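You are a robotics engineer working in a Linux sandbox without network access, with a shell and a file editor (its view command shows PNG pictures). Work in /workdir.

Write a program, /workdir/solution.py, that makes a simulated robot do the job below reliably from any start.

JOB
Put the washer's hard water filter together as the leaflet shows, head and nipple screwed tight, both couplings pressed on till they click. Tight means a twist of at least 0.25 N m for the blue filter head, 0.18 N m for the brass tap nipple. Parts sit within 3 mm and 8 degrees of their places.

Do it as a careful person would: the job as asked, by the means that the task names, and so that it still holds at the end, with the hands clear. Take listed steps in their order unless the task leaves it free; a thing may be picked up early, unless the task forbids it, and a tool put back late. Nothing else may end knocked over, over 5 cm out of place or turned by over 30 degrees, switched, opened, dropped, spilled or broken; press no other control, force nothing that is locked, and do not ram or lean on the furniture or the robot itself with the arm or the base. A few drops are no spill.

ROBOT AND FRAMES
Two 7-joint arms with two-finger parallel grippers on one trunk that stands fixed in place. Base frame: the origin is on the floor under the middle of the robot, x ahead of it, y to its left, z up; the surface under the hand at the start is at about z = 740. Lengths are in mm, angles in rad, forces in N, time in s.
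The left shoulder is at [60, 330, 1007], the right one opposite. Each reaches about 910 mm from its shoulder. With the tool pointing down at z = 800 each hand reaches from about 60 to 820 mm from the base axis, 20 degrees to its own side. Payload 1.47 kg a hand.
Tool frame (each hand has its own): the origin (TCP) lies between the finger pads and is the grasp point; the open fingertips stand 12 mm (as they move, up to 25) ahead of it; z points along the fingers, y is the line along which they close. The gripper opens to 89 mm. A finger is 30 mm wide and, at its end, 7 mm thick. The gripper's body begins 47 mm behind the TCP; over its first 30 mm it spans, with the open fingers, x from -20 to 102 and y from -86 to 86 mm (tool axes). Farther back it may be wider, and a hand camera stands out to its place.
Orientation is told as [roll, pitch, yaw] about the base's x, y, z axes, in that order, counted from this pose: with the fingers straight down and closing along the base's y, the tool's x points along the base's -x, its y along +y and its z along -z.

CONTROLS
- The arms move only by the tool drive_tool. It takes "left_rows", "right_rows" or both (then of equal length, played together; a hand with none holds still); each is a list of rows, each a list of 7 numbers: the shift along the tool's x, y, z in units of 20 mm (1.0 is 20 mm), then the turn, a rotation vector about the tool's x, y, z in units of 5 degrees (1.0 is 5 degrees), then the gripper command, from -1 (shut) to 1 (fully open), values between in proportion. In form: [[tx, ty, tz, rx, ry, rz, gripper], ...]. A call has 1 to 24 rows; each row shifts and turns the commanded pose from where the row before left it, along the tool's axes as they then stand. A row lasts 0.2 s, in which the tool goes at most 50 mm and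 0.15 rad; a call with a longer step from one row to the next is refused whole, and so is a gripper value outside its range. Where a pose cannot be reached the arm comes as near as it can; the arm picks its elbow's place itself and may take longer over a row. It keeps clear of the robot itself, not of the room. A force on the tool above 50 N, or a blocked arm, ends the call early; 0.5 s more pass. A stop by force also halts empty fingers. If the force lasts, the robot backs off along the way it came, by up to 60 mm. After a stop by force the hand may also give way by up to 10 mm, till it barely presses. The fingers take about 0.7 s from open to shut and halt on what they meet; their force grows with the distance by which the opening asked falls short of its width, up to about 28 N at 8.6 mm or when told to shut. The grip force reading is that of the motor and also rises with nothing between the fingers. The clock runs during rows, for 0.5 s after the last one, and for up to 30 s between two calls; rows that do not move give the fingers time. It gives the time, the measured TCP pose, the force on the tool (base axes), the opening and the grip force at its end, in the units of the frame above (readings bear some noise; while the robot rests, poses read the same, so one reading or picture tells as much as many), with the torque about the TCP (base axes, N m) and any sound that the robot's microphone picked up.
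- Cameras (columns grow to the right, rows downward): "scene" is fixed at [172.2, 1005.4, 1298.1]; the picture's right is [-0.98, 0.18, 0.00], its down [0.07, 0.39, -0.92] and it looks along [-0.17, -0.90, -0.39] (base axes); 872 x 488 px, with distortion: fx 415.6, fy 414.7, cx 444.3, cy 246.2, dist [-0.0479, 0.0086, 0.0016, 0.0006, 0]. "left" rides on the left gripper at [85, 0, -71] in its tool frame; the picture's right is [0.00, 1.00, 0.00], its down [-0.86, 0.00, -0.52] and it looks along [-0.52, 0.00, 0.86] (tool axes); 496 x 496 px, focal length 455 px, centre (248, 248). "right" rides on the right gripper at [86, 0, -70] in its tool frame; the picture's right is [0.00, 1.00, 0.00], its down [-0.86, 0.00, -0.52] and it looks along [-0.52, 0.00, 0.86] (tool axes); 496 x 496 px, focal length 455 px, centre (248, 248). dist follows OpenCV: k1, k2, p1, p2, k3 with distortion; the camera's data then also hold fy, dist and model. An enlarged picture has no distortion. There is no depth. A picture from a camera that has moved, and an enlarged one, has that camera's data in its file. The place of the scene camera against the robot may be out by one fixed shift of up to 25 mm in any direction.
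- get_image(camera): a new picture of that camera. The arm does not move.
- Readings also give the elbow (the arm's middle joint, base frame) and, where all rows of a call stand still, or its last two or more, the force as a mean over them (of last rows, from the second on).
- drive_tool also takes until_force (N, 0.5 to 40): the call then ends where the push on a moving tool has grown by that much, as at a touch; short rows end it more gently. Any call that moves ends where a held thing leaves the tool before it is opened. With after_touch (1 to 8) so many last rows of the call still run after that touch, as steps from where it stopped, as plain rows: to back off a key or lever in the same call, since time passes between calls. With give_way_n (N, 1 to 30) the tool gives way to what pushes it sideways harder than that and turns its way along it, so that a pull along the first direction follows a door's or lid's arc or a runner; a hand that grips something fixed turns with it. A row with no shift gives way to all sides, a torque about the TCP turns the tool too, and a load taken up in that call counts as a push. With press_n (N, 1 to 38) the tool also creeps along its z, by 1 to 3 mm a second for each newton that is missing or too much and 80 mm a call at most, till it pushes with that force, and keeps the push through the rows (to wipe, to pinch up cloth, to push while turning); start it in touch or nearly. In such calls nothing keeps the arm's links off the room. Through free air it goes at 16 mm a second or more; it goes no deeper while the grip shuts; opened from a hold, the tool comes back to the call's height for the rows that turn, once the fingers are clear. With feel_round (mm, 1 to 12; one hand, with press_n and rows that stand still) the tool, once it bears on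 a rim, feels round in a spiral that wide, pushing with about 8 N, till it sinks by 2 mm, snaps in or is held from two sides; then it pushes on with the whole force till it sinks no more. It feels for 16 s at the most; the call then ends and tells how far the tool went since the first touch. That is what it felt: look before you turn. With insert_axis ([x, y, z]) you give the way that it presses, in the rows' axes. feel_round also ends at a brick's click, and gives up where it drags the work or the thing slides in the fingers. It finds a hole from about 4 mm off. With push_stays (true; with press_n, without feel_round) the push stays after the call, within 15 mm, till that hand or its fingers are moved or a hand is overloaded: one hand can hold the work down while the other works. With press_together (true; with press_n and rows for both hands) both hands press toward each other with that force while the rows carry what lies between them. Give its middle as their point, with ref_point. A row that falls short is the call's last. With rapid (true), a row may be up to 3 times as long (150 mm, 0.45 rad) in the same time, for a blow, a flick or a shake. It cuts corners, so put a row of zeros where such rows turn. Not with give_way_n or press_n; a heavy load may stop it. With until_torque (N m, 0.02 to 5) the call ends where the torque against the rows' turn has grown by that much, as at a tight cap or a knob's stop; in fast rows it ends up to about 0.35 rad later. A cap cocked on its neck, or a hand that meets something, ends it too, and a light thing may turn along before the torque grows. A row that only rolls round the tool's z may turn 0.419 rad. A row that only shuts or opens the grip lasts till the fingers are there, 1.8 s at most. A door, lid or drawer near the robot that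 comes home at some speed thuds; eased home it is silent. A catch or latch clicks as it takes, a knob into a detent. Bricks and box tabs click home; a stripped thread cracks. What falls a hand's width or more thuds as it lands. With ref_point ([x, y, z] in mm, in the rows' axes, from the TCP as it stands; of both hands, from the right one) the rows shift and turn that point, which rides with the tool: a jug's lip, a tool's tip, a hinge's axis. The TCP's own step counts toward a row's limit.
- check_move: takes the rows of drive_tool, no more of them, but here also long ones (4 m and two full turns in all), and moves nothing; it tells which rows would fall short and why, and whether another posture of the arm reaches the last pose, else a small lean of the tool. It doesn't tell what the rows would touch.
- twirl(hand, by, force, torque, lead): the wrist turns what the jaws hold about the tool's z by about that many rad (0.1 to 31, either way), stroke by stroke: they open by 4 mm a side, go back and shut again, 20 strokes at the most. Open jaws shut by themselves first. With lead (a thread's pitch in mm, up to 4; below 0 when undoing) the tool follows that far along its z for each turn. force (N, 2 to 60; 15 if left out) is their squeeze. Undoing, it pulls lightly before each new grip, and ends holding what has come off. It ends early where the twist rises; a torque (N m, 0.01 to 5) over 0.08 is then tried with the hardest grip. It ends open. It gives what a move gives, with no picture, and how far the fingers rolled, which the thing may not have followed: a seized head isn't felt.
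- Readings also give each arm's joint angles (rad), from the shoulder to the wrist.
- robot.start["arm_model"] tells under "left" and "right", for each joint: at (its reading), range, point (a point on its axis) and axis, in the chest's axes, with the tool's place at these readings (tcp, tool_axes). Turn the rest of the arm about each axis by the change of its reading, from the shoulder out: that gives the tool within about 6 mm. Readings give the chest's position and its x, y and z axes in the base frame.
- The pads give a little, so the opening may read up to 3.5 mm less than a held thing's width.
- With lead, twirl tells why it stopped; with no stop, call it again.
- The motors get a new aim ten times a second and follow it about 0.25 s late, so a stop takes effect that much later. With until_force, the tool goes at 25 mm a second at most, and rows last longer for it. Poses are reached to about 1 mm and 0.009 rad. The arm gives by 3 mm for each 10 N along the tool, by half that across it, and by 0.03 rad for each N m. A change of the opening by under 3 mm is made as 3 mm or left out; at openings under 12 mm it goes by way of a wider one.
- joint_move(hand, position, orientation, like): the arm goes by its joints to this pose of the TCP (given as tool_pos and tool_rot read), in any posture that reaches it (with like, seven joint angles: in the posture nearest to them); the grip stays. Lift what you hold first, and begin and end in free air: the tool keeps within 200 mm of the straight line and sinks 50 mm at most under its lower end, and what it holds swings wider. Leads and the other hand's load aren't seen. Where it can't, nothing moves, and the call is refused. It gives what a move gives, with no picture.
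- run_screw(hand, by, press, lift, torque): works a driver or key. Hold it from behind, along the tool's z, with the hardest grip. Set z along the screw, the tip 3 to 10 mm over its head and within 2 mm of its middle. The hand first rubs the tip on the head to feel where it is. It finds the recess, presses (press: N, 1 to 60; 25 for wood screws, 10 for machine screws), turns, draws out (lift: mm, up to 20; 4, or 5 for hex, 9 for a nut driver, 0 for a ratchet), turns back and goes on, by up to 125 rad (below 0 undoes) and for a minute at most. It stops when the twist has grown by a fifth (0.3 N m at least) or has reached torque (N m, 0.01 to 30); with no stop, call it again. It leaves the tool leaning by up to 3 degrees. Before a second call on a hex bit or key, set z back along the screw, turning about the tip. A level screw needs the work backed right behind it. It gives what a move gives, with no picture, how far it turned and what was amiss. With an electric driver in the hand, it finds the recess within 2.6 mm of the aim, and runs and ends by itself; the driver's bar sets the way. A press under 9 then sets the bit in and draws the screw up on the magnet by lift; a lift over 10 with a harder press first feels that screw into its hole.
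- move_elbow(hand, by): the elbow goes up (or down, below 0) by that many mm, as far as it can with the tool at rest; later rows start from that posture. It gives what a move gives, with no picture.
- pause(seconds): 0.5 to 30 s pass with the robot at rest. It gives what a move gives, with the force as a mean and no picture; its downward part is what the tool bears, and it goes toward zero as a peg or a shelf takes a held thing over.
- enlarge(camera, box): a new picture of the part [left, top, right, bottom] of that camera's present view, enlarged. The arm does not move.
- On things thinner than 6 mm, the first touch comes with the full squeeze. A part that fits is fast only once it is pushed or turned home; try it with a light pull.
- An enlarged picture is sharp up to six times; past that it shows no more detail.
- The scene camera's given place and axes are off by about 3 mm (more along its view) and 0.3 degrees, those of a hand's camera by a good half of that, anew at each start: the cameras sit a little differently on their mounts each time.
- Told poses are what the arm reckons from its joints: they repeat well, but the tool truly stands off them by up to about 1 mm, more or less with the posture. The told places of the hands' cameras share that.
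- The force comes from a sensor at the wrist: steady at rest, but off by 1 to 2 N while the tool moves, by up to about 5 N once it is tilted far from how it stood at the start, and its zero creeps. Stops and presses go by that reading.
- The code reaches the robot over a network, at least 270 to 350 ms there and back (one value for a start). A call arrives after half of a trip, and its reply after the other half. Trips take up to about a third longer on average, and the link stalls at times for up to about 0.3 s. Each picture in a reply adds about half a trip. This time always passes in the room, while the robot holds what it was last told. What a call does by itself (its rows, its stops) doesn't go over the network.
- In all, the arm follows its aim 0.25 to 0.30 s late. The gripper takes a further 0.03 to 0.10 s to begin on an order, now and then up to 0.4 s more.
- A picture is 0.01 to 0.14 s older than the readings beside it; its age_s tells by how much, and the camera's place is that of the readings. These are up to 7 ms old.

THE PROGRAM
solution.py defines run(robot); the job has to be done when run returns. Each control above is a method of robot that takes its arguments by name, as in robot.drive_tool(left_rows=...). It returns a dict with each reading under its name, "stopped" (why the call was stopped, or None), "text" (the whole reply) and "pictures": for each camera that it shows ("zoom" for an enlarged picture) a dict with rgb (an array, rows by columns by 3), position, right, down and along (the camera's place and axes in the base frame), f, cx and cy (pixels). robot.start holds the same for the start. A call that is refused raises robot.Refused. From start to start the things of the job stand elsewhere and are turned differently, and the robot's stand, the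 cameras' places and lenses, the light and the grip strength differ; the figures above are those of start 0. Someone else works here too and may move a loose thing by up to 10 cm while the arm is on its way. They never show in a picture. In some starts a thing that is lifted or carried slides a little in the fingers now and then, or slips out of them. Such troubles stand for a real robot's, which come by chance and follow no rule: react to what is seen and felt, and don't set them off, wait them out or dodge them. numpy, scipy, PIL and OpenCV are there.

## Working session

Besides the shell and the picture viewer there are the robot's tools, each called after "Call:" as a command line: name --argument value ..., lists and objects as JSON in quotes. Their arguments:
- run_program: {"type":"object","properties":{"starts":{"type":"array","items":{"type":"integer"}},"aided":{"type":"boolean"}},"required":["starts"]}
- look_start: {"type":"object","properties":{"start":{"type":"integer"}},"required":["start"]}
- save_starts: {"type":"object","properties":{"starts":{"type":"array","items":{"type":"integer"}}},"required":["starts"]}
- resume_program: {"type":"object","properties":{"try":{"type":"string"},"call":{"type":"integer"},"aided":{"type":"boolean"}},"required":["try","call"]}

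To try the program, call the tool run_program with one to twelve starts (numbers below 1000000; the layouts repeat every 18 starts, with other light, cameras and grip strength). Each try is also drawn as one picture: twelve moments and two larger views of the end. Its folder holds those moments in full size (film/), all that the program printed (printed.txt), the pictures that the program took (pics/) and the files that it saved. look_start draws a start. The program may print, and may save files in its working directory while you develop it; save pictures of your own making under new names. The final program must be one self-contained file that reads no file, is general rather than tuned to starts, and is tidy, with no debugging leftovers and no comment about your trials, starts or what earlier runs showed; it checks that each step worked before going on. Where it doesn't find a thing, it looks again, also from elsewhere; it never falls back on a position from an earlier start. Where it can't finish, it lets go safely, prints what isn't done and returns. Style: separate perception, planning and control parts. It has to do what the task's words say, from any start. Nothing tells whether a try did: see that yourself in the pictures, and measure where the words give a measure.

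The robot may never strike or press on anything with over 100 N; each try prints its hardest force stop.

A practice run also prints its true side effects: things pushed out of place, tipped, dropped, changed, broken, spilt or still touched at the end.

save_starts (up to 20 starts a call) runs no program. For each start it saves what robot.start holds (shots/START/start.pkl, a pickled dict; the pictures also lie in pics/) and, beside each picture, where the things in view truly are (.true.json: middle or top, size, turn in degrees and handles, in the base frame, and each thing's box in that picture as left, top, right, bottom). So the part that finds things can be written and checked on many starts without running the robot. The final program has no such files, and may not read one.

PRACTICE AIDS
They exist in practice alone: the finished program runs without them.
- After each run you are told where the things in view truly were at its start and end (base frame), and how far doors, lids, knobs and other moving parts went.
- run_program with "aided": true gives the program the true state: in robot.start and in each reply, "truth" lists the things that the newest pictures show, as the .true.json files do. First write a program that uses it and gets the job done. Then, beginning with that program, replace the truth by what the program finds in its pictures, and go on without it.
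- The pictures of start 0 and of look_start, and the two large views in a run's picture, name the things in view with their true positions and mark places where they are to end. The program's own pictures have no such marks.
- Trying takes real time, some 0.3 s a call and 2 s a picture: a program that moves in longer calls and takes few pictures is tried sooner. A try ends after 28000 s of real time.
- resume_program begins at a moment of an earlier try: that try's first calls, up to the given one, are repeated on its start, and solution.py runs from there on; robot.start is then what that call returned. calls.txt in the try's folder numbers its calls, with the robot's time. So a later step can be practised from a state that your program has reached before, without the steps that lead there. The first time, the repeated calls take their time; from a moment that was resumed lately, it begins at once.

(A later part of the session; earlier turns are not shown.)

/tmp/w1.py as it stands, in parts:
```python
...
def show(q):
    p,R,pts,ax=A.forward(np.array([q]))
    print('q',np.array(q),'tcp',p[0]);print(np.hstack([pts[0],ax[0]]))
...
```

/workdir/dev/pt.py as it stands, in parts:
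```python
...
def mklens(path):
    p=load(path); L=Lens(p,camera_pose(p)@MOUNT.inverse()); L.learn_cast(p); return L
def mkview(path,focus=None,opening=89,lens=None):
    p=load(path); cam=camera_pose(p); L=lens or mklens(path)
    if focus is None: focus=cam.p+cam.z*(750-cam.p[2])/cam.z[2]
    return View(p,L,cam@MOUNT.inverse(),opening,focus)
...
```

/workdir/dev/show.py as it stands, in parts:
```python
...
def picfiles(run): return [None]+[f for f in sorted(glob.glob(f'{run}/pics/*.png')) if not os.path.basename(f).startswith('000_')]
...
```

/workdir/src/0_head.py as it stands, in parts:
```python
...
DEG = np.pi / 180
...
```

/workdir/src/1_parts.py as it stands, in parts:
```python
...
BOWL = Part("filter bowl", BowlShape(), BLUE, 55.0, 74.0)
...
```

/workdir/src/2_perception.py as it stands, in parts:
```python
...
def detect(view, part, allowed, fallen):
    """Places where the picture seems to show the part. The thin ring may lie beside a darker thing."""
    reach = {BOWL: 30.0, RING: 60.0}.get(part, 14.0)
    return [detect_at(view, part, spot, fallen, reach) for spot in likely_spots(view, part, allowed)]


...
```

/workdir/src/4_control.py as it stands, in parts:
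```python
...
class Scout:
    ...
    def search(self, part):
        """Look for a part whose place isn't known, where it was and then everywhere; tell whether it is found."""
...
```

View /tmp/a.png

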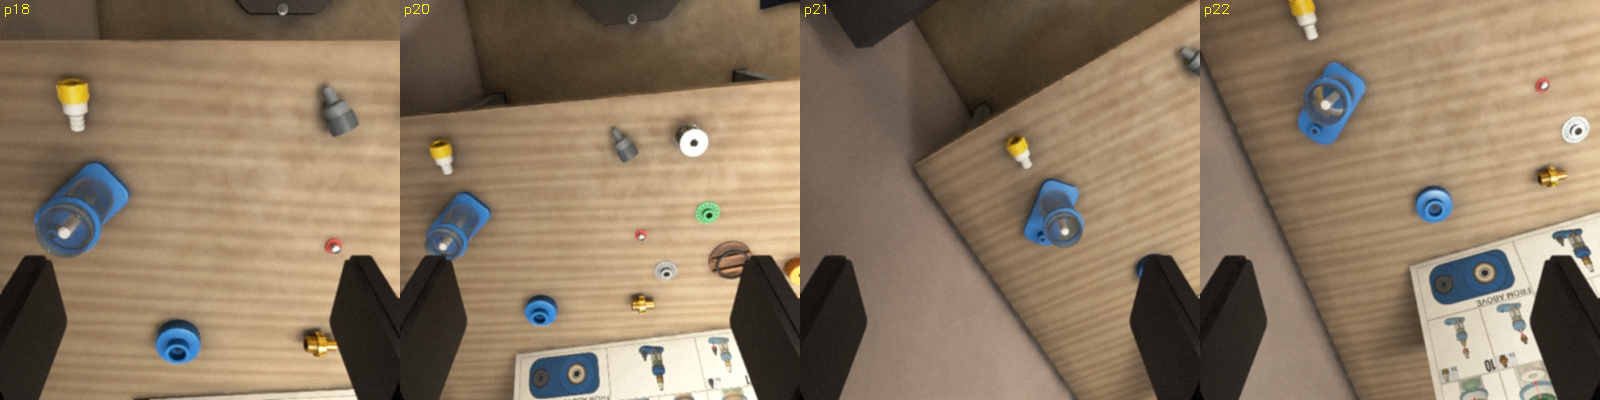

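```bash
cd /workdir; cat runs/054_start287/printed.txt; grep -n "TROUBLE\|FIT\|identify\|TAKE\|SEAT\|MAKE_ROOM\|SET_DOWN" runs/054_start287/log.txt | cut -c1-190 | sed -n '20,90p'
```

```text
DROP on grey coupling [ 36.4  14.9 -46. ]
Trying again: the filter bowl has slipped.
Trying again: the filter bowl has slipped.
Trying again: the sealing ring has slipped.
Trying again: no way to handle the sealing ring.
Trying again: the sealing ring is not where it was.
Trying again: no way to handle the sealing ring.
Trying again: no way to handle the sealing ring.
Trying again: the sealing ring is not where it was.
Giving up: too many tries.
Not fitted: sealing ring, filter head, screen washer, tap nipple, yellow coupling, grey coupling.
41:  40   82.6 TROUBLE Trouble the filter bowl has slipped
45:  42   87.3 FIT steel strainer
49:  47   96.3   identify p24 filter bowl m0.83 at [ 526.2 -102.8  791. ] tilt 0.0 h-74 moved [-0.1  0.  -0. ] err [1.4 0.9 0. ] true tilt 0 yaw -75.0
51:  47   96.3 TAKE left filter bowl cost 3.1
62:  57  120.1 SET_DOWN left filter bowl@[440. -40. 791.] t0 h75 
64:  58  122.7 TROUBLE Trouble the filter bowl has slipped
68:  60  127.2 FIT steel strainer
71:  64  133.2   identify p27 filter bowl m0.73 at [503.8 -83.1 791. ] tilt 0.0 h-32 moved [-0.4 -0.2 -0. ] err [1.2 0.4 0. ] true tilt 0 yaw -35.0
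72:  64  133.2 MAKE_ROOM steel strainer
74:  64  133.2 TAKE left filter bowl cost 3.0
83:  72  157.8 SET_DOWN left filter bowl@[440. -40. 791.] t0 h75 
113:  99  208.1 TAKE left steel strainer cost 1.7
121: 106  221.6 SEAT left steel strainer
137: 120  239.8 FIT white cartridge
139: 120  239.8 TAKE right white cartridge cost 0.1
148: 128  258.3 SEAT right white cartridge
164: 142  279.0 FIT green divider
166: 142  279.0 TAKE right green divider cost 0.4
174: 149  293.4 SEAT right green divider
190: 163  311.9 FIT orange cartridge
192: 163  311.9 TAKE right orange cartridge cost 0.7
200: 170  327.9 SEAT right orange cartridge
216: 184  347.1 FIT sealing ring
218: 184  347.1 TAKE right sealing ring cost 0.2
226: 191  362.3 SEAT right sealing ring
228: 192  364.0 TROUBLE Trouble the sealing ring has slipped
232: 194  368.6 FIT sealing ring
237: 201  382.3   identify p62 sealing ring m0.61 at [439.1  15.8 755.5] tilt 0.0 h0 moved [-3.   2.2 13. ] err [ 0.1 -1.2  1.5] true tilt 155
245: 210  400.2 TROUBLE NoWay no way to handle the sealing ring
247: 210  400.2 FIT sealing ring
248: 210  400.2 MAKE_ROOM sealing ring
250: 213  403.6   identify p67 sealing ring m0.59 at [443.9  16.3 742.5] tilt 0.0 h0 moved [  5.5   1.7 -13. ] err [  4.9  -0.7 -11.5] true tilt 155
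259: 225  430.9 TAKE right filter bowl cost 4.2
267: 232  445.2 SET_DOWN right filter bowl@[400. 140. 791.] t0 h75 
273: 236  455.3 TAKE right sealing ring cost 1.2
278: 240  463.6 TROUBLE Trouble the sealing ring is not where it was
282: 242  468.5 FIT sealing ring
285: 246  475.4   identify p75 tap nipple m0.38 at [420.7 180.7 753.8] tilt 114.2 h-124 moved [ 18.2 -14.7  11.3] err [-55.3 443.7  -0.2] true tilt 92
288: 250  484.8   identify p77 sealing ring m0.54 at [400.3 192.7 755.5] tilt 0.0 h-0 moved [ 0.8  1.7 -0. ] err [ 1.3 -4.3  1.5] true tilt 155
296: 259  504.3 TROUBLE NoWay no way to handle the sealing ring
298: 259  504.3 FIT sealing ring
301: 263  512.1   identify p82 sealing ring m0.61 at [400.  195.  755.5] tilt 0.0 h0 moved [ 1.8  1.8 -0. ] err [ 1.  -2.   1.5] true tilt 155
310: 274  535.5 TROUBLE NoWay no way to handle the sealing ring
312: 274  535.5 FIT sealing ring
313: 274  535.5 MAKE_ROOM sealing ring
316: 278  541.9   identify p88 sealing ring m0.61 at [400.1 195.1 755.5] tilt 0.0 h0 moved [1.8 1.7 0. ] err [ 1.1 -1.9  1.5] true tilt 155
324: 289  564.3 TAKE right filter bowl cost 3.4
332: 296  581.9 SET_DOWN right filter bowl@[440. -40. 791.] t0 h75 
338: 300  590.2 TAKE right sealing ring cost 0.2
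342: 303  594.2 TROUBLE Trouble the sealing ring is not where it was
```

```bash
cd /workdir; cat > /tmp/t308.py <<'E'
exec(open('/workdir/dev/show.py').read().split("if __name__")[0])
run='/workdir/runs/054_start308'; F=picfiles(run)
L=mklens(F[10])
for p in (18,21,22):
    v=mkview(F[p],lens=L)
    print(p,[(t.middle,round(t.match,2),round(t.heading/DEG)) for t in detect(v,BOWL,lambda p:True,True)])
E
python3 /tmp/t308.py
```

```text
18 [(array([ 484.73, -337.57,  791.  ]), 0.63, -47), (array([ 630.59, -217.53,  819.34]), 0.52, -31)]
21 [(array([ 482.88, -338.5 ,  791.  ]), 0.7, -45)]
22 [(array([ 485.69, -337.77,  791.  ]), 0.68, -49), (array([ 774.97, -257.18,  791.  ]), 0.37, -5), (array([ 485.69, -337.77,  791.  ]), 0.69, -49)]
```

```bash
cd /workdir; python3 dev/show.py 054_start287 61 62 67 77 -s 400 -c 4; sed -n 218,232p runs/054_start287/log.txt | cut -c1-190
```

```text
 184  347.1 TAKE right sealing ring cost 0.2
 185  349.9     R rows1 g19 [429.0, -37.2, 935.3] h161 l3 F [0.6, -0.3, -0.4] T [0.05, 0.07, -0.01] o 18.8 
 186  354.0     R joint [581.3, 9.7, 852.5] h-0 l0 dq0.00 F [-0.1, -0.5, 0.3] T [0.09, -0.01, 0.0] o 18.8 
 187  354.0   recheck p59 sealing ring m0.79 at [582.9  32.7 755.5] tilt 0.0 h0 moved [ 1.8 -0.3  0. ] err [-0.1 -1.3  0.5] true tilt 0
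 188  355.8     R rows1 g19 [583.2, 9.6, 838.0] h-0 l0 F [-0.1, -0.1, -0.1] T [0.03, -0.03, -0.01] o 18.8 
 189  359.7     R rows10 g19 f5 [583.1, 9.9, 778.3] h-0 l0 F [-0.3, -0.2, 1.7] T [0.06, -0.02, 0.0] o 18.8 
 190  360.9     R rows1 g5 [583.0, 10.0, 778.0] h-0 l0 F [-0.3, -0.2, 2.2] T [0.09, 0.0, -0.02] o 7.9 
 191  362.3     R rows3 g5 [582.9, 9.1, 805.3] h-0 l0 F [0.0, -0.3, -0.5] T [0.06, -0.01, -0.01] o 7.9 
 191  362.3 SEAT right sealing ring
 192  364.0     R joint [486.8, -36.1, 904.8] h-3 l1 dq0.21 F [-1.7, -1.6, 1.0] T [0.17, -0.22, -0.01] o 4.0 stopped (right hand): the held thing left the tool; the commanded pose is now the
 192  364.0 TROUBLE Trouble the sealing ring has slipped
 192  364.0 MAKE_SAFE
 193  365.6     R rows1 g0 [489.3, -34.0, 904.1] h-2 l1 F [0.2, -0.3, -0.2] T [0.06, 0.02, 0.01] o 0.0 
 194  368.6     R rows6 g0 f15 [488.2, -33.7, 959.8] h-2 l1 F [0.0, -0.2, -0.4] T [0.04, -0.01, -0.01] o 0.0 
 194  368.6 FIT sealing ring
```

View /tmp/a.png

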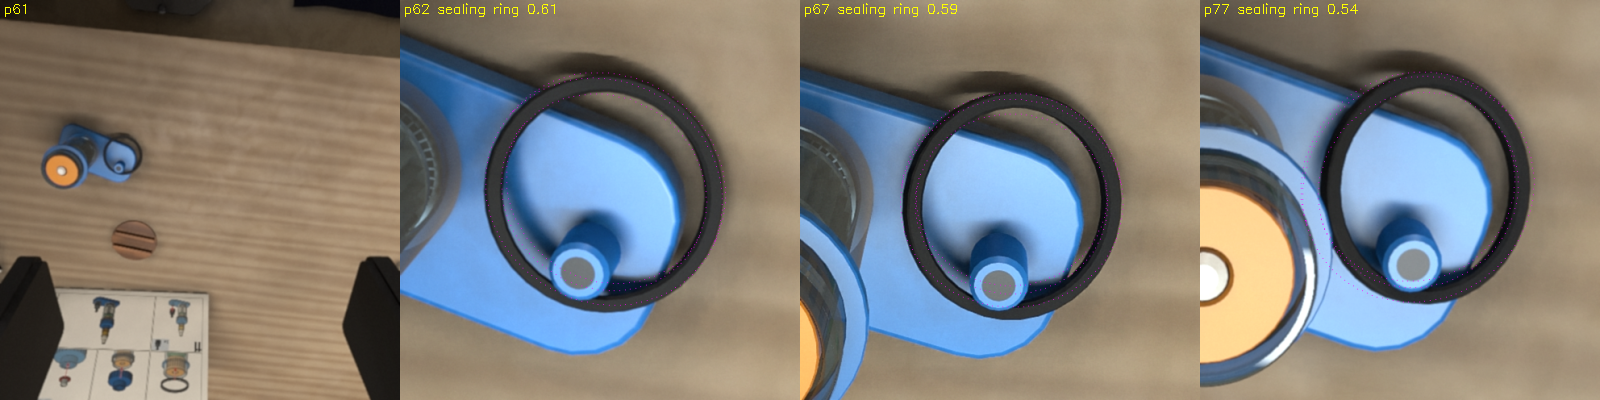

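```bash
cd /workdir; cat runs/054_start288/printed.txt | uniq -c; grep -n "TROUBLE\|FIT\|identify\|TAKE\|SEAT\|MAKE_ROOM\|SET_DOWN\|STATION\|recheck.*bowl" runs/054_start288/log.txt | cut -c1-190 | sed -n '14,62p'
```

```text
      1 DROP on orange cartridge [ 57.  -20.3 -38.3]
      1 Trying again: the filter bowl has slipped.
      1 Trying again: the filter bowl met something where it was to stand.
      1 Trying again: the orange cartridge is not where it was.
      1 Trying again: the filter bowl is not where it was.
      6 Trying again: no way to hold the base.
      1 Giving up: too many tries.
      1 Not fitted: filter head, screen washer, tap nipple, yellow coupling, grey coupling.
23:  25   53.4 FIT steel strainer
24:  25   53.4 STATION_BOWL
25:  25   53.4 TAKE right filter bowl cost 5.2
28:  28   63.4   recheck p18 filter bowl m0.73 at [ 536.9 -192.2  791. ] tilt 0.0 h159 moved [-1.6 -3.  -0. ] err [-0.7 -0.7  0. ] true tilt 0 yaw 158.0
36:  35   77.4 TROUBLE Trouble the filter bowl has slipped
40:  37   82.1 FIT steel strainer
44:  42   89.4   identify p20 filter bowl m0.36 at [411.9 -28.7 791. ] tilt 0.0 h80 moved [ 0.  -0.1 -0. ] err [ 3.8 -5.4  0. ] true tilt 16 yaw 114.0
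47:  46  103.5   identify p22 filter bowl m0.68 at [408.2 -23.  799.8] tilt 15.4 h-65 moved [-0.1  0.1 -0. ] err [0.1 0.3 0. ] true tilt 16 yaw 114.0
48:  46  103.5 STATION_BOWL
49:  46  103.5 TAKE right filter bowl cost 4.5
53:  50  120.6   recheck p23 filter bowl m0.39 at [404.8 -22.9 796.1] tilt 15.4 h-66 moved [-3.5  0.1 -3.7] err [-3.4  0.3  0. ] true tilt 16 yaw 114.0
58:  54  128.9 SET_DOWN right filter bowl@[400. 160. 791.] t0 h75 
62:  57  134.6 TROUBLE Trouble the filter bowl met something where it was to stand
65:  58  137.6 SET_DOWN right filter bowl@[ 480. -200.  791.] t0 h-30 
70:  62  147.3 FIT steel strainer
71:  62  147.3 STATION_BOWL
72:  62  147.3 TAKE right filter bowl cost 5.1
75:  65  154.2   recheck p24 filter bowl m0.42 at [ 481.3 -195.7  791. ] tilt 0.0 h-23 moved [ 1.3  4.3 -0. ] err [0.  2.3 0. ] true tilt 0 yaw 150.0
80:  69  162.7 SET_DOWN right filter bowl@[500.  40. 791.] t0 h75 
88:  77  177.3   recheck p25 filter bowl m0.42 at [501.9  39.1 791. ] tilt 0.0 h75 moved [ 1.9 -0.9 -0. ] err [-0.6 -0.5  0. ] true tilt 0 yaw -112.0
99:  87  199.0   recheck p30 filter bowl m0.43 at [501.6  41.  791. ] tilt 0.0 h75 moved [-0.1 -0.9  0. ] err [-0.9  1.4  0. ] true tilt 0 yaw -112.0
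108:  94  208.1 TAKE left steel strainer cost 0.4
116: 101  219.8 SEAT left steel strainer
131: 114  238.7 FIT white cartridge
132: 114  238.7 STATION_BOWL
133: 114  238.7 TAKE right white cartridge cost 4.6
142: 122  255.4 SEAT right white cartridge
158: 136  276.5 FIT green divider
159: 136  276.5 STATION_BOWL
160: 136  276.5 TAKE left green divider cost 6.4
170: 145  295.5 SEAT left green divider
186: 159  314.4 FIT orange cartridge
187: 159  314.4 STATION_BOWL
188: 159  314.4 TAKE right orange cartridge cost 2.0
193: 163  323.6 TROUBLE Trouble the orange cartridge is not where it was
197: 165  329.4 FIT orange cartridge
200: 169  332.8   identify p52 orange cartridge m0.91 at [386.4  71.3 753. ] tilt 0.0 h-0 moved [ 0.1  0.1 -0. ] err [ 0.4  1.3 -0. ] true tilt 0
201: 169  332.8 STATION_BOWL
202: 169  332.8 TAKE right orange cartridge cost 1.0
210: 176  349.1 SEAT right orange cartridge
227: 191  369.2 FIT sealing ring
228: 191  369.2 STATION_BOWL
229: 191  369.2 TAKE left sealing ring cost 0.2
239: 200  389.5 SEAT left sealing ring
253: 213  413.0   recheck p61 filter bowl m0.24 at [501.6  36.1 791. ] tilt 0.0 h73 moved [-1.5 -4.4  0. ] err [ 1.1 -1.4  0. ] true tilt 0 yaw -112.0
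254: 213  413.0 TROUBLE Trouble the filter bowl is not where it was
258: 215  417.7 FIT sealing ring
261: 219  426.1   identify p63 filter bowl m0.56 at [502.5  37.4 791. ] tilt 0.0 h-117 moved [-0.4 -0.2  0. ] err [ 2.  -0.1  0. ] true tilt 0 yaw -112.0
264: 223  439.4   identify p65 filter bowl m0.61 at [506.3  36.9 791. ] tilt 0.0 h-115 moved [-0.1 -0.1  0. ] err [ 5.8 -0.6  0. ] true tilt 0 yaw -112.0
```

```bash
cd /workdir; grep -c "no clear way" runs/05[34]*/printed.txt runs/042*/printed.txt | grep -v ":0"; for r in 054_start284 054_start286; do grep -B8 "TROUBLE NoWay no clear" runs/$r/log.txt | cut -c1-220 | head -30; done
```

```text
runs/053_start302/printed.txt:2
runs/053_start304/printed.txt:1
runs/053_start308/printed.txt:2
runs/054_start284/printed.txt:2
runs/054_start286/printed.txt:2
runs/042_start250/printed.txt:3
 408  972.0 REFUSED joint_move left [ 398.4 -155.6 1050. ] [   0.   55. -150.] [ 1.3  0.5  0.   1.4 -0.9  1.6  2. ] it found no way there; nothing moved
 409  973.5     L joint [450.0, 0.1, 1060.4] h30 l0 dq0.05 F [0.0, 0.6, -0.6] T [-0.05, 0.0, -0.05] o 44.4 
 409  973.5 REFUSED joint_move left [ 398.4 -155.6 1050. ] [   0.   55. -150.] [ 1.3  0.5  0.   1.4 -0.9  1.6  2. ] it found no way there; nothing moved
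 409  973.5 REFUSED joint_move left [ 398.4 -155.6 1050. ] [   0.   55. -150.] [ 1.3  0.5  0.   1.4 -0.9  1.6  2. ] it found no way there; nothing moved
 410  975.4     L joint [450.0, 0.0, 1060.3] h30 l0 dq0.05 F [-0.1, 0.5, -0.6] T [-0.05, -0.01, -0.05] o 44.4 
 410  975.4 REFUSED joint_move left [ 398.4 -155.6 1050. ] [   0.   55. -150.] [ 1.3  0.5  0.   1.4 -0.9  1.6  2. ] it found no way there; nothing moved
 411  976.9     L joint [450.0, 0.0, 1060.4] h30 l0 dq0.05 F [-0.1, 0.7, -0.5] T [-0.07, 0.0, -0.05] o 44.4 
 411  976.9 REFUSED joint_move left [ 398.4 -155.6 1050. ] [   0.   55. -150.] [ 1.3  0.5  0.   1.4 -0.9  1.6  2. ] it found no way there; nothing moved
 411  976.9 TROUBLE NoWay no clear way for the left hand
--
 416  987.1 REFUSED joint_move left [ 406.9 -150.7  985. ] [  0. -45.  30.] [ 1.2  0.5  0.   1.5 -0.8  1.4 -1.2] it found no way there; nothing moved
 417  988.5     L joint [449.7, -0.3, 1060.1] h-17 l0 dq0.00 F [0.2, 0.5, -0.5] T [-0.05, 0.03, -0.04] o 44.4 
 417  988.5 REFUSED joint_move left [ 406.9 -150.7  985. ] [  0. -45.  30.] [ 1.2  0.5  0.   1.5 -0.8  1.4 -1.2] it found no way there; nothing moved
 417  988.5 REFUSED joint_move left [ 406.9 -150.7  985. ] [  0. -45.  30.] [ 1.2  0.5  0.   1.5 -0.8  1.4 -1.2] it found no way there; nothing moved
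 418  990.4     L joint [449.7, -0.3, 1060.1] h-17 l0 dq0.00 F [0.1, 0.4, -0.5] T [-0.04, 0.02, -0.04] o 44.4 
 418  990.4 REFUSED joint_move left [ 406.9 -150.7  985. ] [  0. -45.  30.] [ 1.2  0.5  0.   1.5 -0.8  1.4 -1.2] it found no way there; nothing moved
 419  991.9     L joint [449.7, -0.3, 1060.1] h-17 l0 dq0.00 F [0.2, 0.6, -0.5] T [-0.07, 0.04, -0.04] o 44.4 
 419  991.9 REFUSED joint_move left [ 406.9 -150.7  985. ] [  0. -45.  30.] [ 1.2  0.5  0.   1.5 -0.8  1.4 -1.2] it found no way there; nothing moved
 419  991.9 TROUBLE NoWay no clear way for the left hand
 203  399.6 REFUSED joint_move right [241.7 219.4 985. ] [  0.  -23.9 -34.8] [ 1.4  0.5  0.   1.3 -0.4  1.5 -1.1] it found no way there; nothing moved
 203  399.6 REFUSED joint_move right [249.  241.5 985. ] [  0.  -23.9 -34.8] [ 1.4  0.6  0.   1.2 -0.4  1.6 -1.1] it found no way there; nothing moved
 203  399.6 REFUSED joint_move right [ 232.5  191.6 1050. ] [  0.  -23.9 -34.8] [ 1.4  0.4  0.   1.3 -0.4  1.6 -1.1] it found no way there; nothing moved
 203  399.6 REFUSED joint_move right [ 232.5  191.6 1050. ] [  0.  -23.9 -34.8] [ 1.4  0.4  0.   1.3 -0.4  1.6 -1.1] it found no way there; nothing moved
 204  404.4     R joint [248.8, 241.4, 1050.4] h145 l24 dq0.04 F [0.4, 0.0, 0.0] T [0.01, 0.05, -0.02] o 88.8 
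 204  404.4 REFUSED joint_move right [249.  241.5 933.3] [  0.  -23.9 -34.8] [ 1.4  0.6  0.   1.3 -0.4  1.4 -1. ] it found no way there; nothing moved
 205  406.6     R joint [449.6, 0.1, 1060.3] h90 l0 dq0.01 F [0.2, 0.3, 0.0] T [-0.05, 0.03, 0.0] o 88.8 
 205  406.6 REFUSED joint_move right [ 232.5  191.6 1050. ] [  0.  -23.9 -34.8] [ 1.4  0.4  0.   1.3 -0.4  1.6 -1.1] it found no way there; nothing moved
 205  406.6 TROUBLE NoWay no clear way for the right hand
--
 430 1012.3     L rows3 g15 [383.5, -77.1, 796.2] h44 l55 F [0.4, -0.4, 0.3] T [-0.01, 0.07, 0.08] o 26.0 
 431 1012.3   fit_in_hand p107 grey coupling m0.61 at [390.2 -70.2 779.4] tilt 102.8 h-135 moved [0.2 0.2 0. ] err [-1.8 -1.2  1.4] true tilt 103
 431 1012.3 SET_DOWN left grey coupling@[400.  -80.  765.5] t14 h30 
 432 1014.2     L joint [383.4, -77.8, 834.8] h44 l55 dq0.00 F [0.6, -0.7, 0.5] T [-0.01, 0.1, 0.12] o 26.0 
 432 1014.2 REFUSED joint_move left [385.8 -88.2 803.9] [  0.  -33.9  30. ] [ 1.1  0.5  0.   2.  -0.8  0.9 -1. ] it found no way there; nothing moved
 433 1015.8     L joint [383.2, -77.1, 875.0] h44 l55 dq0.00 F [0.4, -1.0, 0.4] T [0.04, 0.07, 0.13] o 26.0 
 433 1015.8 REFUSED joint_move left [385.8 -88.2 803.9] [  0.  -33.9  30. ] [ 1.1  0.5  0.   2.  -0.8  0.9 -1. ] it found no way there; nothing moved
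 433 1015.8 REFUSED joint_move left [385.8 -88.2 835. ] [  0.  -33.9  30. ] [ 1.1  0.4  0.   1.9 -0.7  1.  -1. ] it found no way there; nothing moved
 433 1015.8 TROUBLE NoWay no clear way for the left hand
```

```bash
cd /workdir; head -c 900 runs/054_start284/calls.txt; echo; grep -h "REFUSED joint_move" runs/0[3-5]*/log.txt | sed 's/.*joint_move//' | cut -c1-130 | sort | uniq -c | sort -rn | head -60
```

```text
1 4.0 s joint_move
2 6.8 s joint_move
3 8.3 s joint_move
4 8.6 s get_image
5 15.1 s enlarge
6 16.8 s enlarge
7 19.4 s enlarge
8 21.5 s enlarge
9 22.4 s enlarge
10 24.2 s enlarge
11 25.8 s enlarge
12 27.5 s enlarge
13 29.4 s enlarge
14 31.2 s enlarge
15 35.1 s joint_move
16 37.8 s joint_move
17 39.3 s joint_move
18 39.7 s get_image
19 44.8 s enlarge
20 46.1 s enlarge
21 47.5 s enlarge
22 49.1 s enlarge
23 50.7 s enlarge
24 52.7 s enlarge
25 56.0 s joint_move
26 58.5 s joint_move
27 58.9 s get_image
28 63.4 s enlarge
29 67.2 s joint_move
30 67.6 s get_image
31 73.1 s drive_tool
32 75.8 s joint_move
33 78.7 s joint_move
34 79.1 s enlarge
35 80.5 s drive_tool
36 84.4 s drive_tool
37 85.9 s drive_tool
38 87.4 s drive_tool
39 89.5 s joint_move
40 91.0 s drive_tool
41 92.7 s drive_tool
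42 95.8 s drive_tool
43 98.0 s joint_move
44 100.8 s joint_move
45 102.5 s joint_move
46 104.9 s joint_move
47
     24  left [ 406.9 -150.7  985. ] [  0. -45.  30.] [ 1.2  0.5  0.   1.5 -0.8  1.4 -1.2] it found no way there; nothing moved
     15  left [ 509.8 -280.  1050. ] [  0.  60. 180.] [ 1.2  0.7  0.   1.1 -1.1  1.1  1.6] it found no way there; nothing moved
     15  left [ 398.4 -155.6 1050. ] [   0.   55. -150.] [ 1.3  0.5  0.   1.4 -0.9  1.6  2. ] it found no way there; nothing moved
     15  left [ 398.4 -155.5 1050. ] [   0.   55. -150.] [ 1.3  0.5  0.   1.4 -0.9  1.6  2. ] it found no way there; nothing moved
     11  right [286.1 214.6 967.8] [  0.  -23.8 -25.3] [ 1.3  0.5  0.   1.4 -0.4  1.3 -1.2] it found no way there; nothing moved
      7  right [249.  241.5 933.3] [  0.  -23.9 -34.8] [ 1.4  0.6  0.   1.3 -0.4  1.4 -1. ] it found no way there; nothing moved
      6  right [321.9 113.2 801. ] [  0.  64. 135.] [ 1.4  0.9  0.   1.5 -0.8  1.6  2.5] it found no way there; nothing moved
      6  left [660.  125.2 797.2] [ -0.  -38.9 -90. ] [0.1 0.7 0.  1.6 0.9 0.9 1.1] it found no way there; nothing moved
      6  left [ 347.3 -203.   925. ] [   0.   64. -165.] [ 1.4  0.6  0.   1.6 -1.1  1.4  2.2] it found no way there; nothing moved
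      6  left [ 262.2 -237.5 1050. ] [  0.  -11.9 -14.9] [ 1.3  0.3  0.   1.4 -0.2  1.3 -2.1] it found no way there; nothing moved
      6  left [ 261.4 -237.3 1050. ] [  0.1 -12.  -15. ] [ 1.3  0.3  0.   1.4 -0.2  1.3 -2.1] it found no way there; nothing moved
      6  left [ 260.6 -236.9 1050. ] [  0.2 -11.9 -15.2] [ 1.3  0.3  0.   1.4 -0.2  1.3 -2.1] it found no way there; nothing moved
      5  right [489.9  85.9 803.5] [  0. -42. -30.] [ 1.   0.7  0.   1.7 -0.9  1.  -1. ] it found no way there; nothing moved
      5  right [278.7 214.4 953.3] [  0.  -23.9 -20.5] [ 1.3  0.4  0.   1.5 -0.4  1.3 -1.3] it found no way there; nothing moved
      5  right [250.6 242.1 933.1] [  0.  -23.8 -34.8] [ 1.4  0.6  0.   1.3 -0.4  1.4 -1. ] it found no way there; nothing moved
      5  right [ 640.  -327.6  802.7] [  0. -42. -90.] [ 0.2  0.7  0.   1.6 -0.8  1.2 -0.9] it found no way there; nothing moved
      5  right [ 620.  -163.   805.9] [  0. -30.  90.] [0.1 0.6 0.  1.8 0.7 0.8 1.2] it found no way there; nothing moved
      5  right [ 593.4 -248.5  800.8] [  0.  -33.5 -60. ] [ 0.3  0.4  0.   2.  -0.9  0.8 -1.1] it found no way there; nothing moved
      5  left [592.7 202.  796. ] [   0.   -41.8 -120. ] [-0.   0.8  0.   1.5  0.6  1.3  0.7] it found no way there; nothing moved
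      5  left [521.2 152.2 795. ] [  -0.  -39. -150.] [0.2 0.7 0.  1.6 0.4 1.4 0.5] it found no way there; nothing moved
      5  left [ 342.4 -203.   925. ] [   0.   67. -165.] [ 1.4  0.6  0.   1.6 -1.2  1.4  2.2] it found no way there; nothing moved
      4  right [607.7 -98.7 794.4] [  0. -38. -60.] [ 0.6  0.7  0.   1.6 -0.8  1.  -1. ] it found no way there; nothing moved
      4  right [323.4 113.8 925. ] [  0.  64. 135.] [ 1.4  0.7  0.   1.5 -0.8  1.8  2.4] it found no way there; nothing moved
      4  right [286.1 214.6 985. ] [  0.  -23.8 -25.3] [ 1.3  0.5  0.   1.4 -0.4  1.4 -1.3] it found no way there; nothing moved
      4  right [ 600.  -264.2  806.5] [  0. -30.  90.] [-0.1  0.5  0.   1.9  0.7  0.9  1. ] it found no way there; nothing moved
      4  right [ 600.  -263.7  805.8] [  0. -30.  90.] [-0.   0.5  0.   1.9  0.7  0.9  1. ] it found no way there; nothing moved
      4  right [ 600.  -263.5  806.1] [  0. -30.  90.] [-0.   0.5  0.   1.9  0.7  0.9  1. ] it found no way there; nothing moved
      4  right [ 593.5 -248.7  803.8] [  0.  -30.4 -60. ] [ 0.3  0.4  0.   2.  -0.8  0.7 -1.1] it found no way there; nothing moved
      4  right [ 593.4 -248.5  803.5] [  0.  -30.4 -60. ] [ 0.3  0.4  0.   2.  -0.8  0.7 -1.1] it found no way there; nothing moved
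      4  right [ 592.7 -247.4  800.7] [ -0.  -36.5 -60. ] [ 0.3  0.5  0.   2.  -1.   0.8 -1. ] it found no way there; nothing moved
      4  right [ 520.  -282.6  803.7] [  0.  -37.8 -90. ] [ 0.4  0.4  0.   2.1 -0.7  1.1 -0.7] it found no way there; nothing moved
      4  left [660.  205.3 797.2] [  0. -39. -90.] [-0.   0.7  0.   1.6  0.8  1.   1. ] it found no way there; nothing moved
      4  left [620.  195.5 797.3] [  0. -42. -90.] [0.  0.6 0.  1.8 0.9 1.  0.9] it found no way there; nothing moved
      4  left [552.6 201.9 795. ] [   0.  -42. -120.] [-0.   0.6  0.   1.7  0.7  1.3  0.7] it found no way there; nothing moved
      3  right [608.  -99.2 925. ] [ -0. -38. -60.] [ 0.6  0.5  0.   1.6 -0.7  1.2 -1.2] it found no way there; nothing moved
      3  right [489.8  85.9 803.3] [  0. -42. -30.] [ 1.   0.7  0.   1.7 -0.9  1.  -1. ] it found no way there; nothing moved
      3  right [479.  132.1 794.6] [  0. -38. -30.] [ 1.   0.8  0.   1.6 -0.8  1.  -1.1] it found no way there; nothing moved
      3  right [323.4 113.8 800.8] [  0.  64. 135.] [ 1.4  0.9  0.   1.5 -0.8  1.6  2.5] it found no way there; nothing moved
      3  right [252.2 243.2 933.1] [  0.  -23.8 -35.4] [ 1.4  0.6  0.   1.3 -0.4  1.4 -1. ] it found no way there; nothing moved
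      3  right [241.7 219.4 985. ] [  0.  -23.9 -34.8] [ 1.4  0.5  0.   1.3 -0.4  1.5 -1.1] it found no way there; nothing moved
      3  right [ 600.  -204.6  804.7] [ -0.  -30.8 -90. ] [ 0.4  0.6  0.   1.6 -0.5  1.1 -0.9] it found no way there; nothing moved
      3  right [ 593.  -247.8  803. ] [  0.  -30.5 -60. ] [ 0.3  0.4  0.   2.  -0.8  0.7 -1.1] it found no way there; nothing moved
      3  right [ 590.9 -284.2  925. ] [  0.   64.5 120. ] [ 0.5  0.3  0.   2.1 -1.3  1.2  2.3] it found no way there; nothing moved
      3  right [ 586.6 -408.6  801.4] [   0.   -29.8 -120. ] [ 0.   0.6  0.   1.7 -0.5  1.2 -0.8] it found no way there; nothing moved
      3  right [ 586.6 -408.5  800.9] [   0.   -29.2 -120. ] [ 0.   0.6  0.   1.7 -0.5  1.2 -0.8] it found no way there; nothing moved
      3  right [ 586.3 -409.   801. ] [   0.  -30. -120.] [ 0.   0.6  0.   1.7 -0.5  1.2 -0.8] it found no way there; nothing moved
      3  right [ 580.  -406.4  801.3] [  0.  -28.6 -90. ] [ 0.   0.4  0.   2.  -0.7  0.8 -1. ] it found no way there; nothing moved
      3  right [ 507.1 -212.4  800.4] [  0.  -35.5 120. ] [0.  0.4 0.  2.  0.6 1.1 0.7] it found no way there; nothing moved
      3  right [ 507.  -212.2  800.4] [  0.  -35.5 120. ] [0.  0.4 0.  2.  0.6 1.1 0.7] it found no way there; nothing moved
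      3  right [ 448.7 -195.   803.6] [  0.  -36.1 120. ] [0.1 0.3 0.  2.2 0.7 1.  0.7] it found no way there; nothing moved
      3  right [ 448.6 -194.9  804.4] [  0.  -36.5 120. ] [0.1 0.3 0.  2.2 0.7 1.  0.6] it found no way there; nothing moved
      3  right [ 448.5 -194.7  804.5] [  0.  -36.2 120. ] [0.1 0.3 0.  2.2 0.7 1.  0.7] it found no way there; nothing moved
      3  right [ 448.4 -194.6  804.4] [  0.  -36.8 120. ] [0.1 0.3 0.  2.2 0.7 1.1 0.6] it found no way there; nothing moved
      3  right [ 232.5  191.6 1050. ] [  0.  -23.9 -34.8] [ 1.4  0.4  0.   1.3 -0.4  1.6 -1.1] it found no way there; nothing moved
      3  left [564.5 187.8 800.9] [   0.   -31.5 -120. ] [0.1 0.6 0.  1.8 0.6 1.1 0.8] it found no way there; nothing moved
      3  left [552.2 121.1 925. ] [   0.  -38. -120.] [0.2 0.4 0.  1.7 0.6 1.4 1. ] it found no way there; nothing moved
      3  left [509.5 196.5 925. ] [   0.  -42. -120.] [-0.   0.3  0.   1.9  0.6  1.4  0.8] it found no way there; nothing moved
      3  left [489.5 176.4 925. ] [ 0.  58.7 60. ] [-0.1  0.4  0.   1.8  0.8  1.6 -2.4] it found no way there; nothing moved
      3  left [489.5 176.4 875. ] [ 0.  58.7 60. ] [-0.1  0.5  0.   1.9  0.8  1.5 -2.5] it found no way there; nothing moved
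      3  left [ 326.8 -126.2  875. ] [   0.   55. -152.] [ 1.4  0.5  0.   1.8 -0.9  1.4  2.3] it found no way there; nothing moved
```

```bash
cd /workdir; cat > /tmp/slips.py <<'E'
import glob,re
import numpy as np
for f in sorted(glob.glob('/workdir/runs/0[2-5]*/log.txt')):
    L=open(f).read().split('\n'); 
    if 'DROP' in open(f.replace('log','printed')).read(): first=False
    else: first=True
    for i,l in enumerate(L):
        m=re.search(r'TROUBLE Trouble the (.*) has slipped',l)
        if not m: continue
        if not first: first=True; continue
        prev=L[i-1]; p=re.search(r'\[([^\]]*)\]',prev); 
        ctx=[x.split()[2] for x in L[:i] if re.match(r'\s*\d+\s+[\d.]+ (TAKE|SEAT|SET_DOWN)',x)]
        nxt=[x for x in L[i:i+60] if 'identify' in x and m.group(1) in x]
        print(f.split('/')[3],m.group(1)[:14].ljust(14),ctx[-1] if ctx else '',prev.split()[3],p and p.group(1),'->',nxt and re.sub(r'.*at (\[[^\]]*\]).*true tilt',r'\1',nxt[0]))
E
python3 /tmp/slips.py | awk '!s[$2 $3 $4 $5 $6 $7 $8]++' | cut -c1-150; for f in runs/042*/printed.txt runs/053*/printed.txt; do grep -H slipped $f; done | cut -c1-100
```

```text
022_start0 orange cartrid SEAT joint 393.8, 39.8, 804.9 -> [412.7  59.4 753. ] 0
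022_start3 sealing ring   TAKE rows3 571.4, 9.7, 807.4 -> [571.3  32.7 755.5] 0
022_start3 sealing ring   SEAT joint 360.2, -0.4, 930.6 -> []
022_start5 sealing ring   TAKE rows3 729.3, -19.5, 806.0 -> [762.  -11.8 755.5] 0
024_start34 grey coupling  TAKE rows3 529.1, -101.0, 813.4 -> [ 526.7 -105.4  763. ] 0
024_start38 grey coupling  SEAT rows3 466.7, 187.5, 878.0 -> [587.8 110.8 752. ] 102
029_start40 tap nipple     SET_DOWN joint 605.7, -225.1, 833.0 -> [ 606.1 -225.5  753.7] 114
029_start41 filter bowl    SET_DOWN joint 666.6, -107.4, 904.5 -> [ 693.7 -121.4  791. ] 0 yaw -53.0
029_start48 filter head    SEAT joint 446.7, 136.2, 928.4 -> [571.7  89.8 755.5] 0
031_start103 sealing ring   TAKE_OFF rows3 419.2, 98.2, 874.9 -> []
031_start103 sealing ring   TAKE_OFF rows3 421.0, 102.1, 874.7 -> [461.2 158.7 742.5] 149
031_start103 sealing ring   SEAT rows5 413.3, 98.5, 927.7 -> [461.2 158.7 742.5] 149
031_start113 yellow couplin SET_DOWN rows13 640.3, -281.4, 774.8 -> [ 640.4 -349.7  752. ] 102
031_start115 yellow couplin SET_DOWN joint 557.3, -236.6, 841.0 -> [ 560.5 -246.7  751.9] 102
031_start98 yellow couplin TAKE rows3 622.9, -274.4, 798.8 -> [ 623.2 -288.1  752. ] 102
035_start201 grey coupling  SET_DOWN joint 526.8, -148.0, 811.8 -> [ 491.5 -173.9  763. ] 0
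035_start205 tap nipple     SET_DOWN joint 742.5, -75.9, 833.3 -> [751.4 -82.2 753.8] 114
040_start225 filter bowl    TAKE rows3 462.5, -379.0, 865.7 -> [ 466.  -383.4  791. ] 0 yaw 62.0
040_start225 yellow couplin SET_DOWN joint 459.3, -63.7, 835.0 -> [469.8   4.4 752. ] 102
040_start229 green divider  SEAT joint 384.2, 77.3, 910.2 -> [378.6  59.2 746. ] 0
040_start229 grey coupling  SET_DOWN joint 519.6, -164.7, 835.1 -> [500.1 -38.1 751.9] 102
040_start232 filter bowl    SET_DOWN joint 567.9, -146.2, 883.4 -> [ 592.6 -230.6  791. ] 0 yaw -92.0
040_start234 tap nipple     TAKE rows3 457.4, -170.4, 799.3 -> [ 464.  -179.5  753.8] 114
041_start236 sealing ring   TAKE_OFF rows3 449.7, 98.1, 874.3 -> []
041_start236 grey coupling  SET_DOWN joint 508.3, -44.6, 924.7 -> [511.2 -45.8 763. ] 0
041_start238 steel strainer TAKE rows3 608.7, -167.9, 798.3 -> [ 608.7 -168.   746. ] 0
041_start238 tap nipple     TAKE rows3 601.0, -243.6, 804.6 -> [ 602.2 -243.9  759. ] 0
041_start238 yellow couplin TAKE rows3 657.5, 183.5, 798.3 -> [649.9 170.5 751.9] 102
047_start9 filter bowl    SET_DOWN joint 587.8, -277.8, 875.6 -> [ 583.2 -282.3  791. ] 0 yaw -117.0
047_start9 filter bowl    TAKE joint 463.3, -380.1, 911.1 -> [ 583.2 -282.3  791. ] 0 yaw -117.0
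047_start9 filter head    SET_DOWN joint 570.0, -345.3, 917.9 -> []
048_start2 steel strainer SET_DOWN joint 502.2, 154.3, 802.4 -> [500.1 149.4 746. ] 0
048_start2 steel strainer SET_DOWN joint 500.5, 159.6, 798.8 -> [500.1 149.4 746. ] 0
050_start261 tap nipple     TAKE rows3 536.0, -64.4, 797.6 -> [543.8 -72.3 753.8] 114
050_start267 tap nipple     SEAT joint 540.2, -120.8, 804.6 -> [ 543.  -123.4  759. ] 0
050_start267 grey coupling  SET_DOWN joint 504.0, -131.7, 901.5 -> [ 437.5 -269.9  751.9] 102
050_start268 filter bowl    SET_DOWN rows13 381.1, 179.1, 865.9 -> [376.1 167.7 791. ] 0 yaw 73.0
050_start268 tap nipple     TAKE rows3 445.8, -129.6, 797.2 -> [ 417.6 -125.9  754. ] 92
050_start270 sealing ring   SEAT joint 513.6, 21.0, 922.7 -> []
051_start273 orange cartrid SEAT joint 509.9, -48.8, 886.7 -> [ 745.8 -135.2  758.5] 90
051_start277 white cartridg SEAT joint 565.0, 111.6, 855.4 -> [564.7 194.4 758.4] 90
051_start277 orange cartrid TAKE rows3 668.4, -171.9, 805.3 -> [ 671.  -189.2  753. ] 0
052_start273 orange cartrid SEAT joint 479.5, 41.3, 862.6 -> [469.3  81.1 753. ] 0
054_start287 filter bowl    SET_DOWN joint 489.7, -80.0, 895.0 -> [503.8 -83.1 791. ] 0 yaw -35.0
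054_start287 sealing ring   SEAT joint 486.8, -36.1, 904.8 -> [439.1  15.8 755.5] 155
runs/042_start250/printed.txt:Trying again: the white cartridge has slipped.
runs/042_start250/printed.txt:Trying again: the tap nipple has slipped.
runs/042_start250/printed.txt:Trying again: the tap nipple has slipped.
runs/042_start254/printed.txt:Trying again: the sealing ring has slipped.
runs/042_start255/printed.txt:Trying again: the filter bowl has slipped.
runs/042_start255/printed.txt:Trying again: the white cartridge has slipped.
runs/042_start255/printed.txt:Trying again: the green divider has slipped.
runs/042_start259/printed.txt:Trying again: the tap nipple has slipped.
runs/042_start259/printed.txt:While clearing up: the tap nipple has slipped.
runs/042_start259/printed.txt:Trying again: the tap nipple has slipped.
runs/053_start301/printed.txt:Trying again: the filter bowl has slipped.
runs/053_start301/printed.txt:Trying again: the tap nipple has slipped.
runs/053_start306/printed.txt:Trying again: the filter bowl has slipped.
runs/053_start310/printed.txt:Trying again: the filter head has slipped.
runs/053_start310/printed.txt:Trying again: the filter head has slipped.
```

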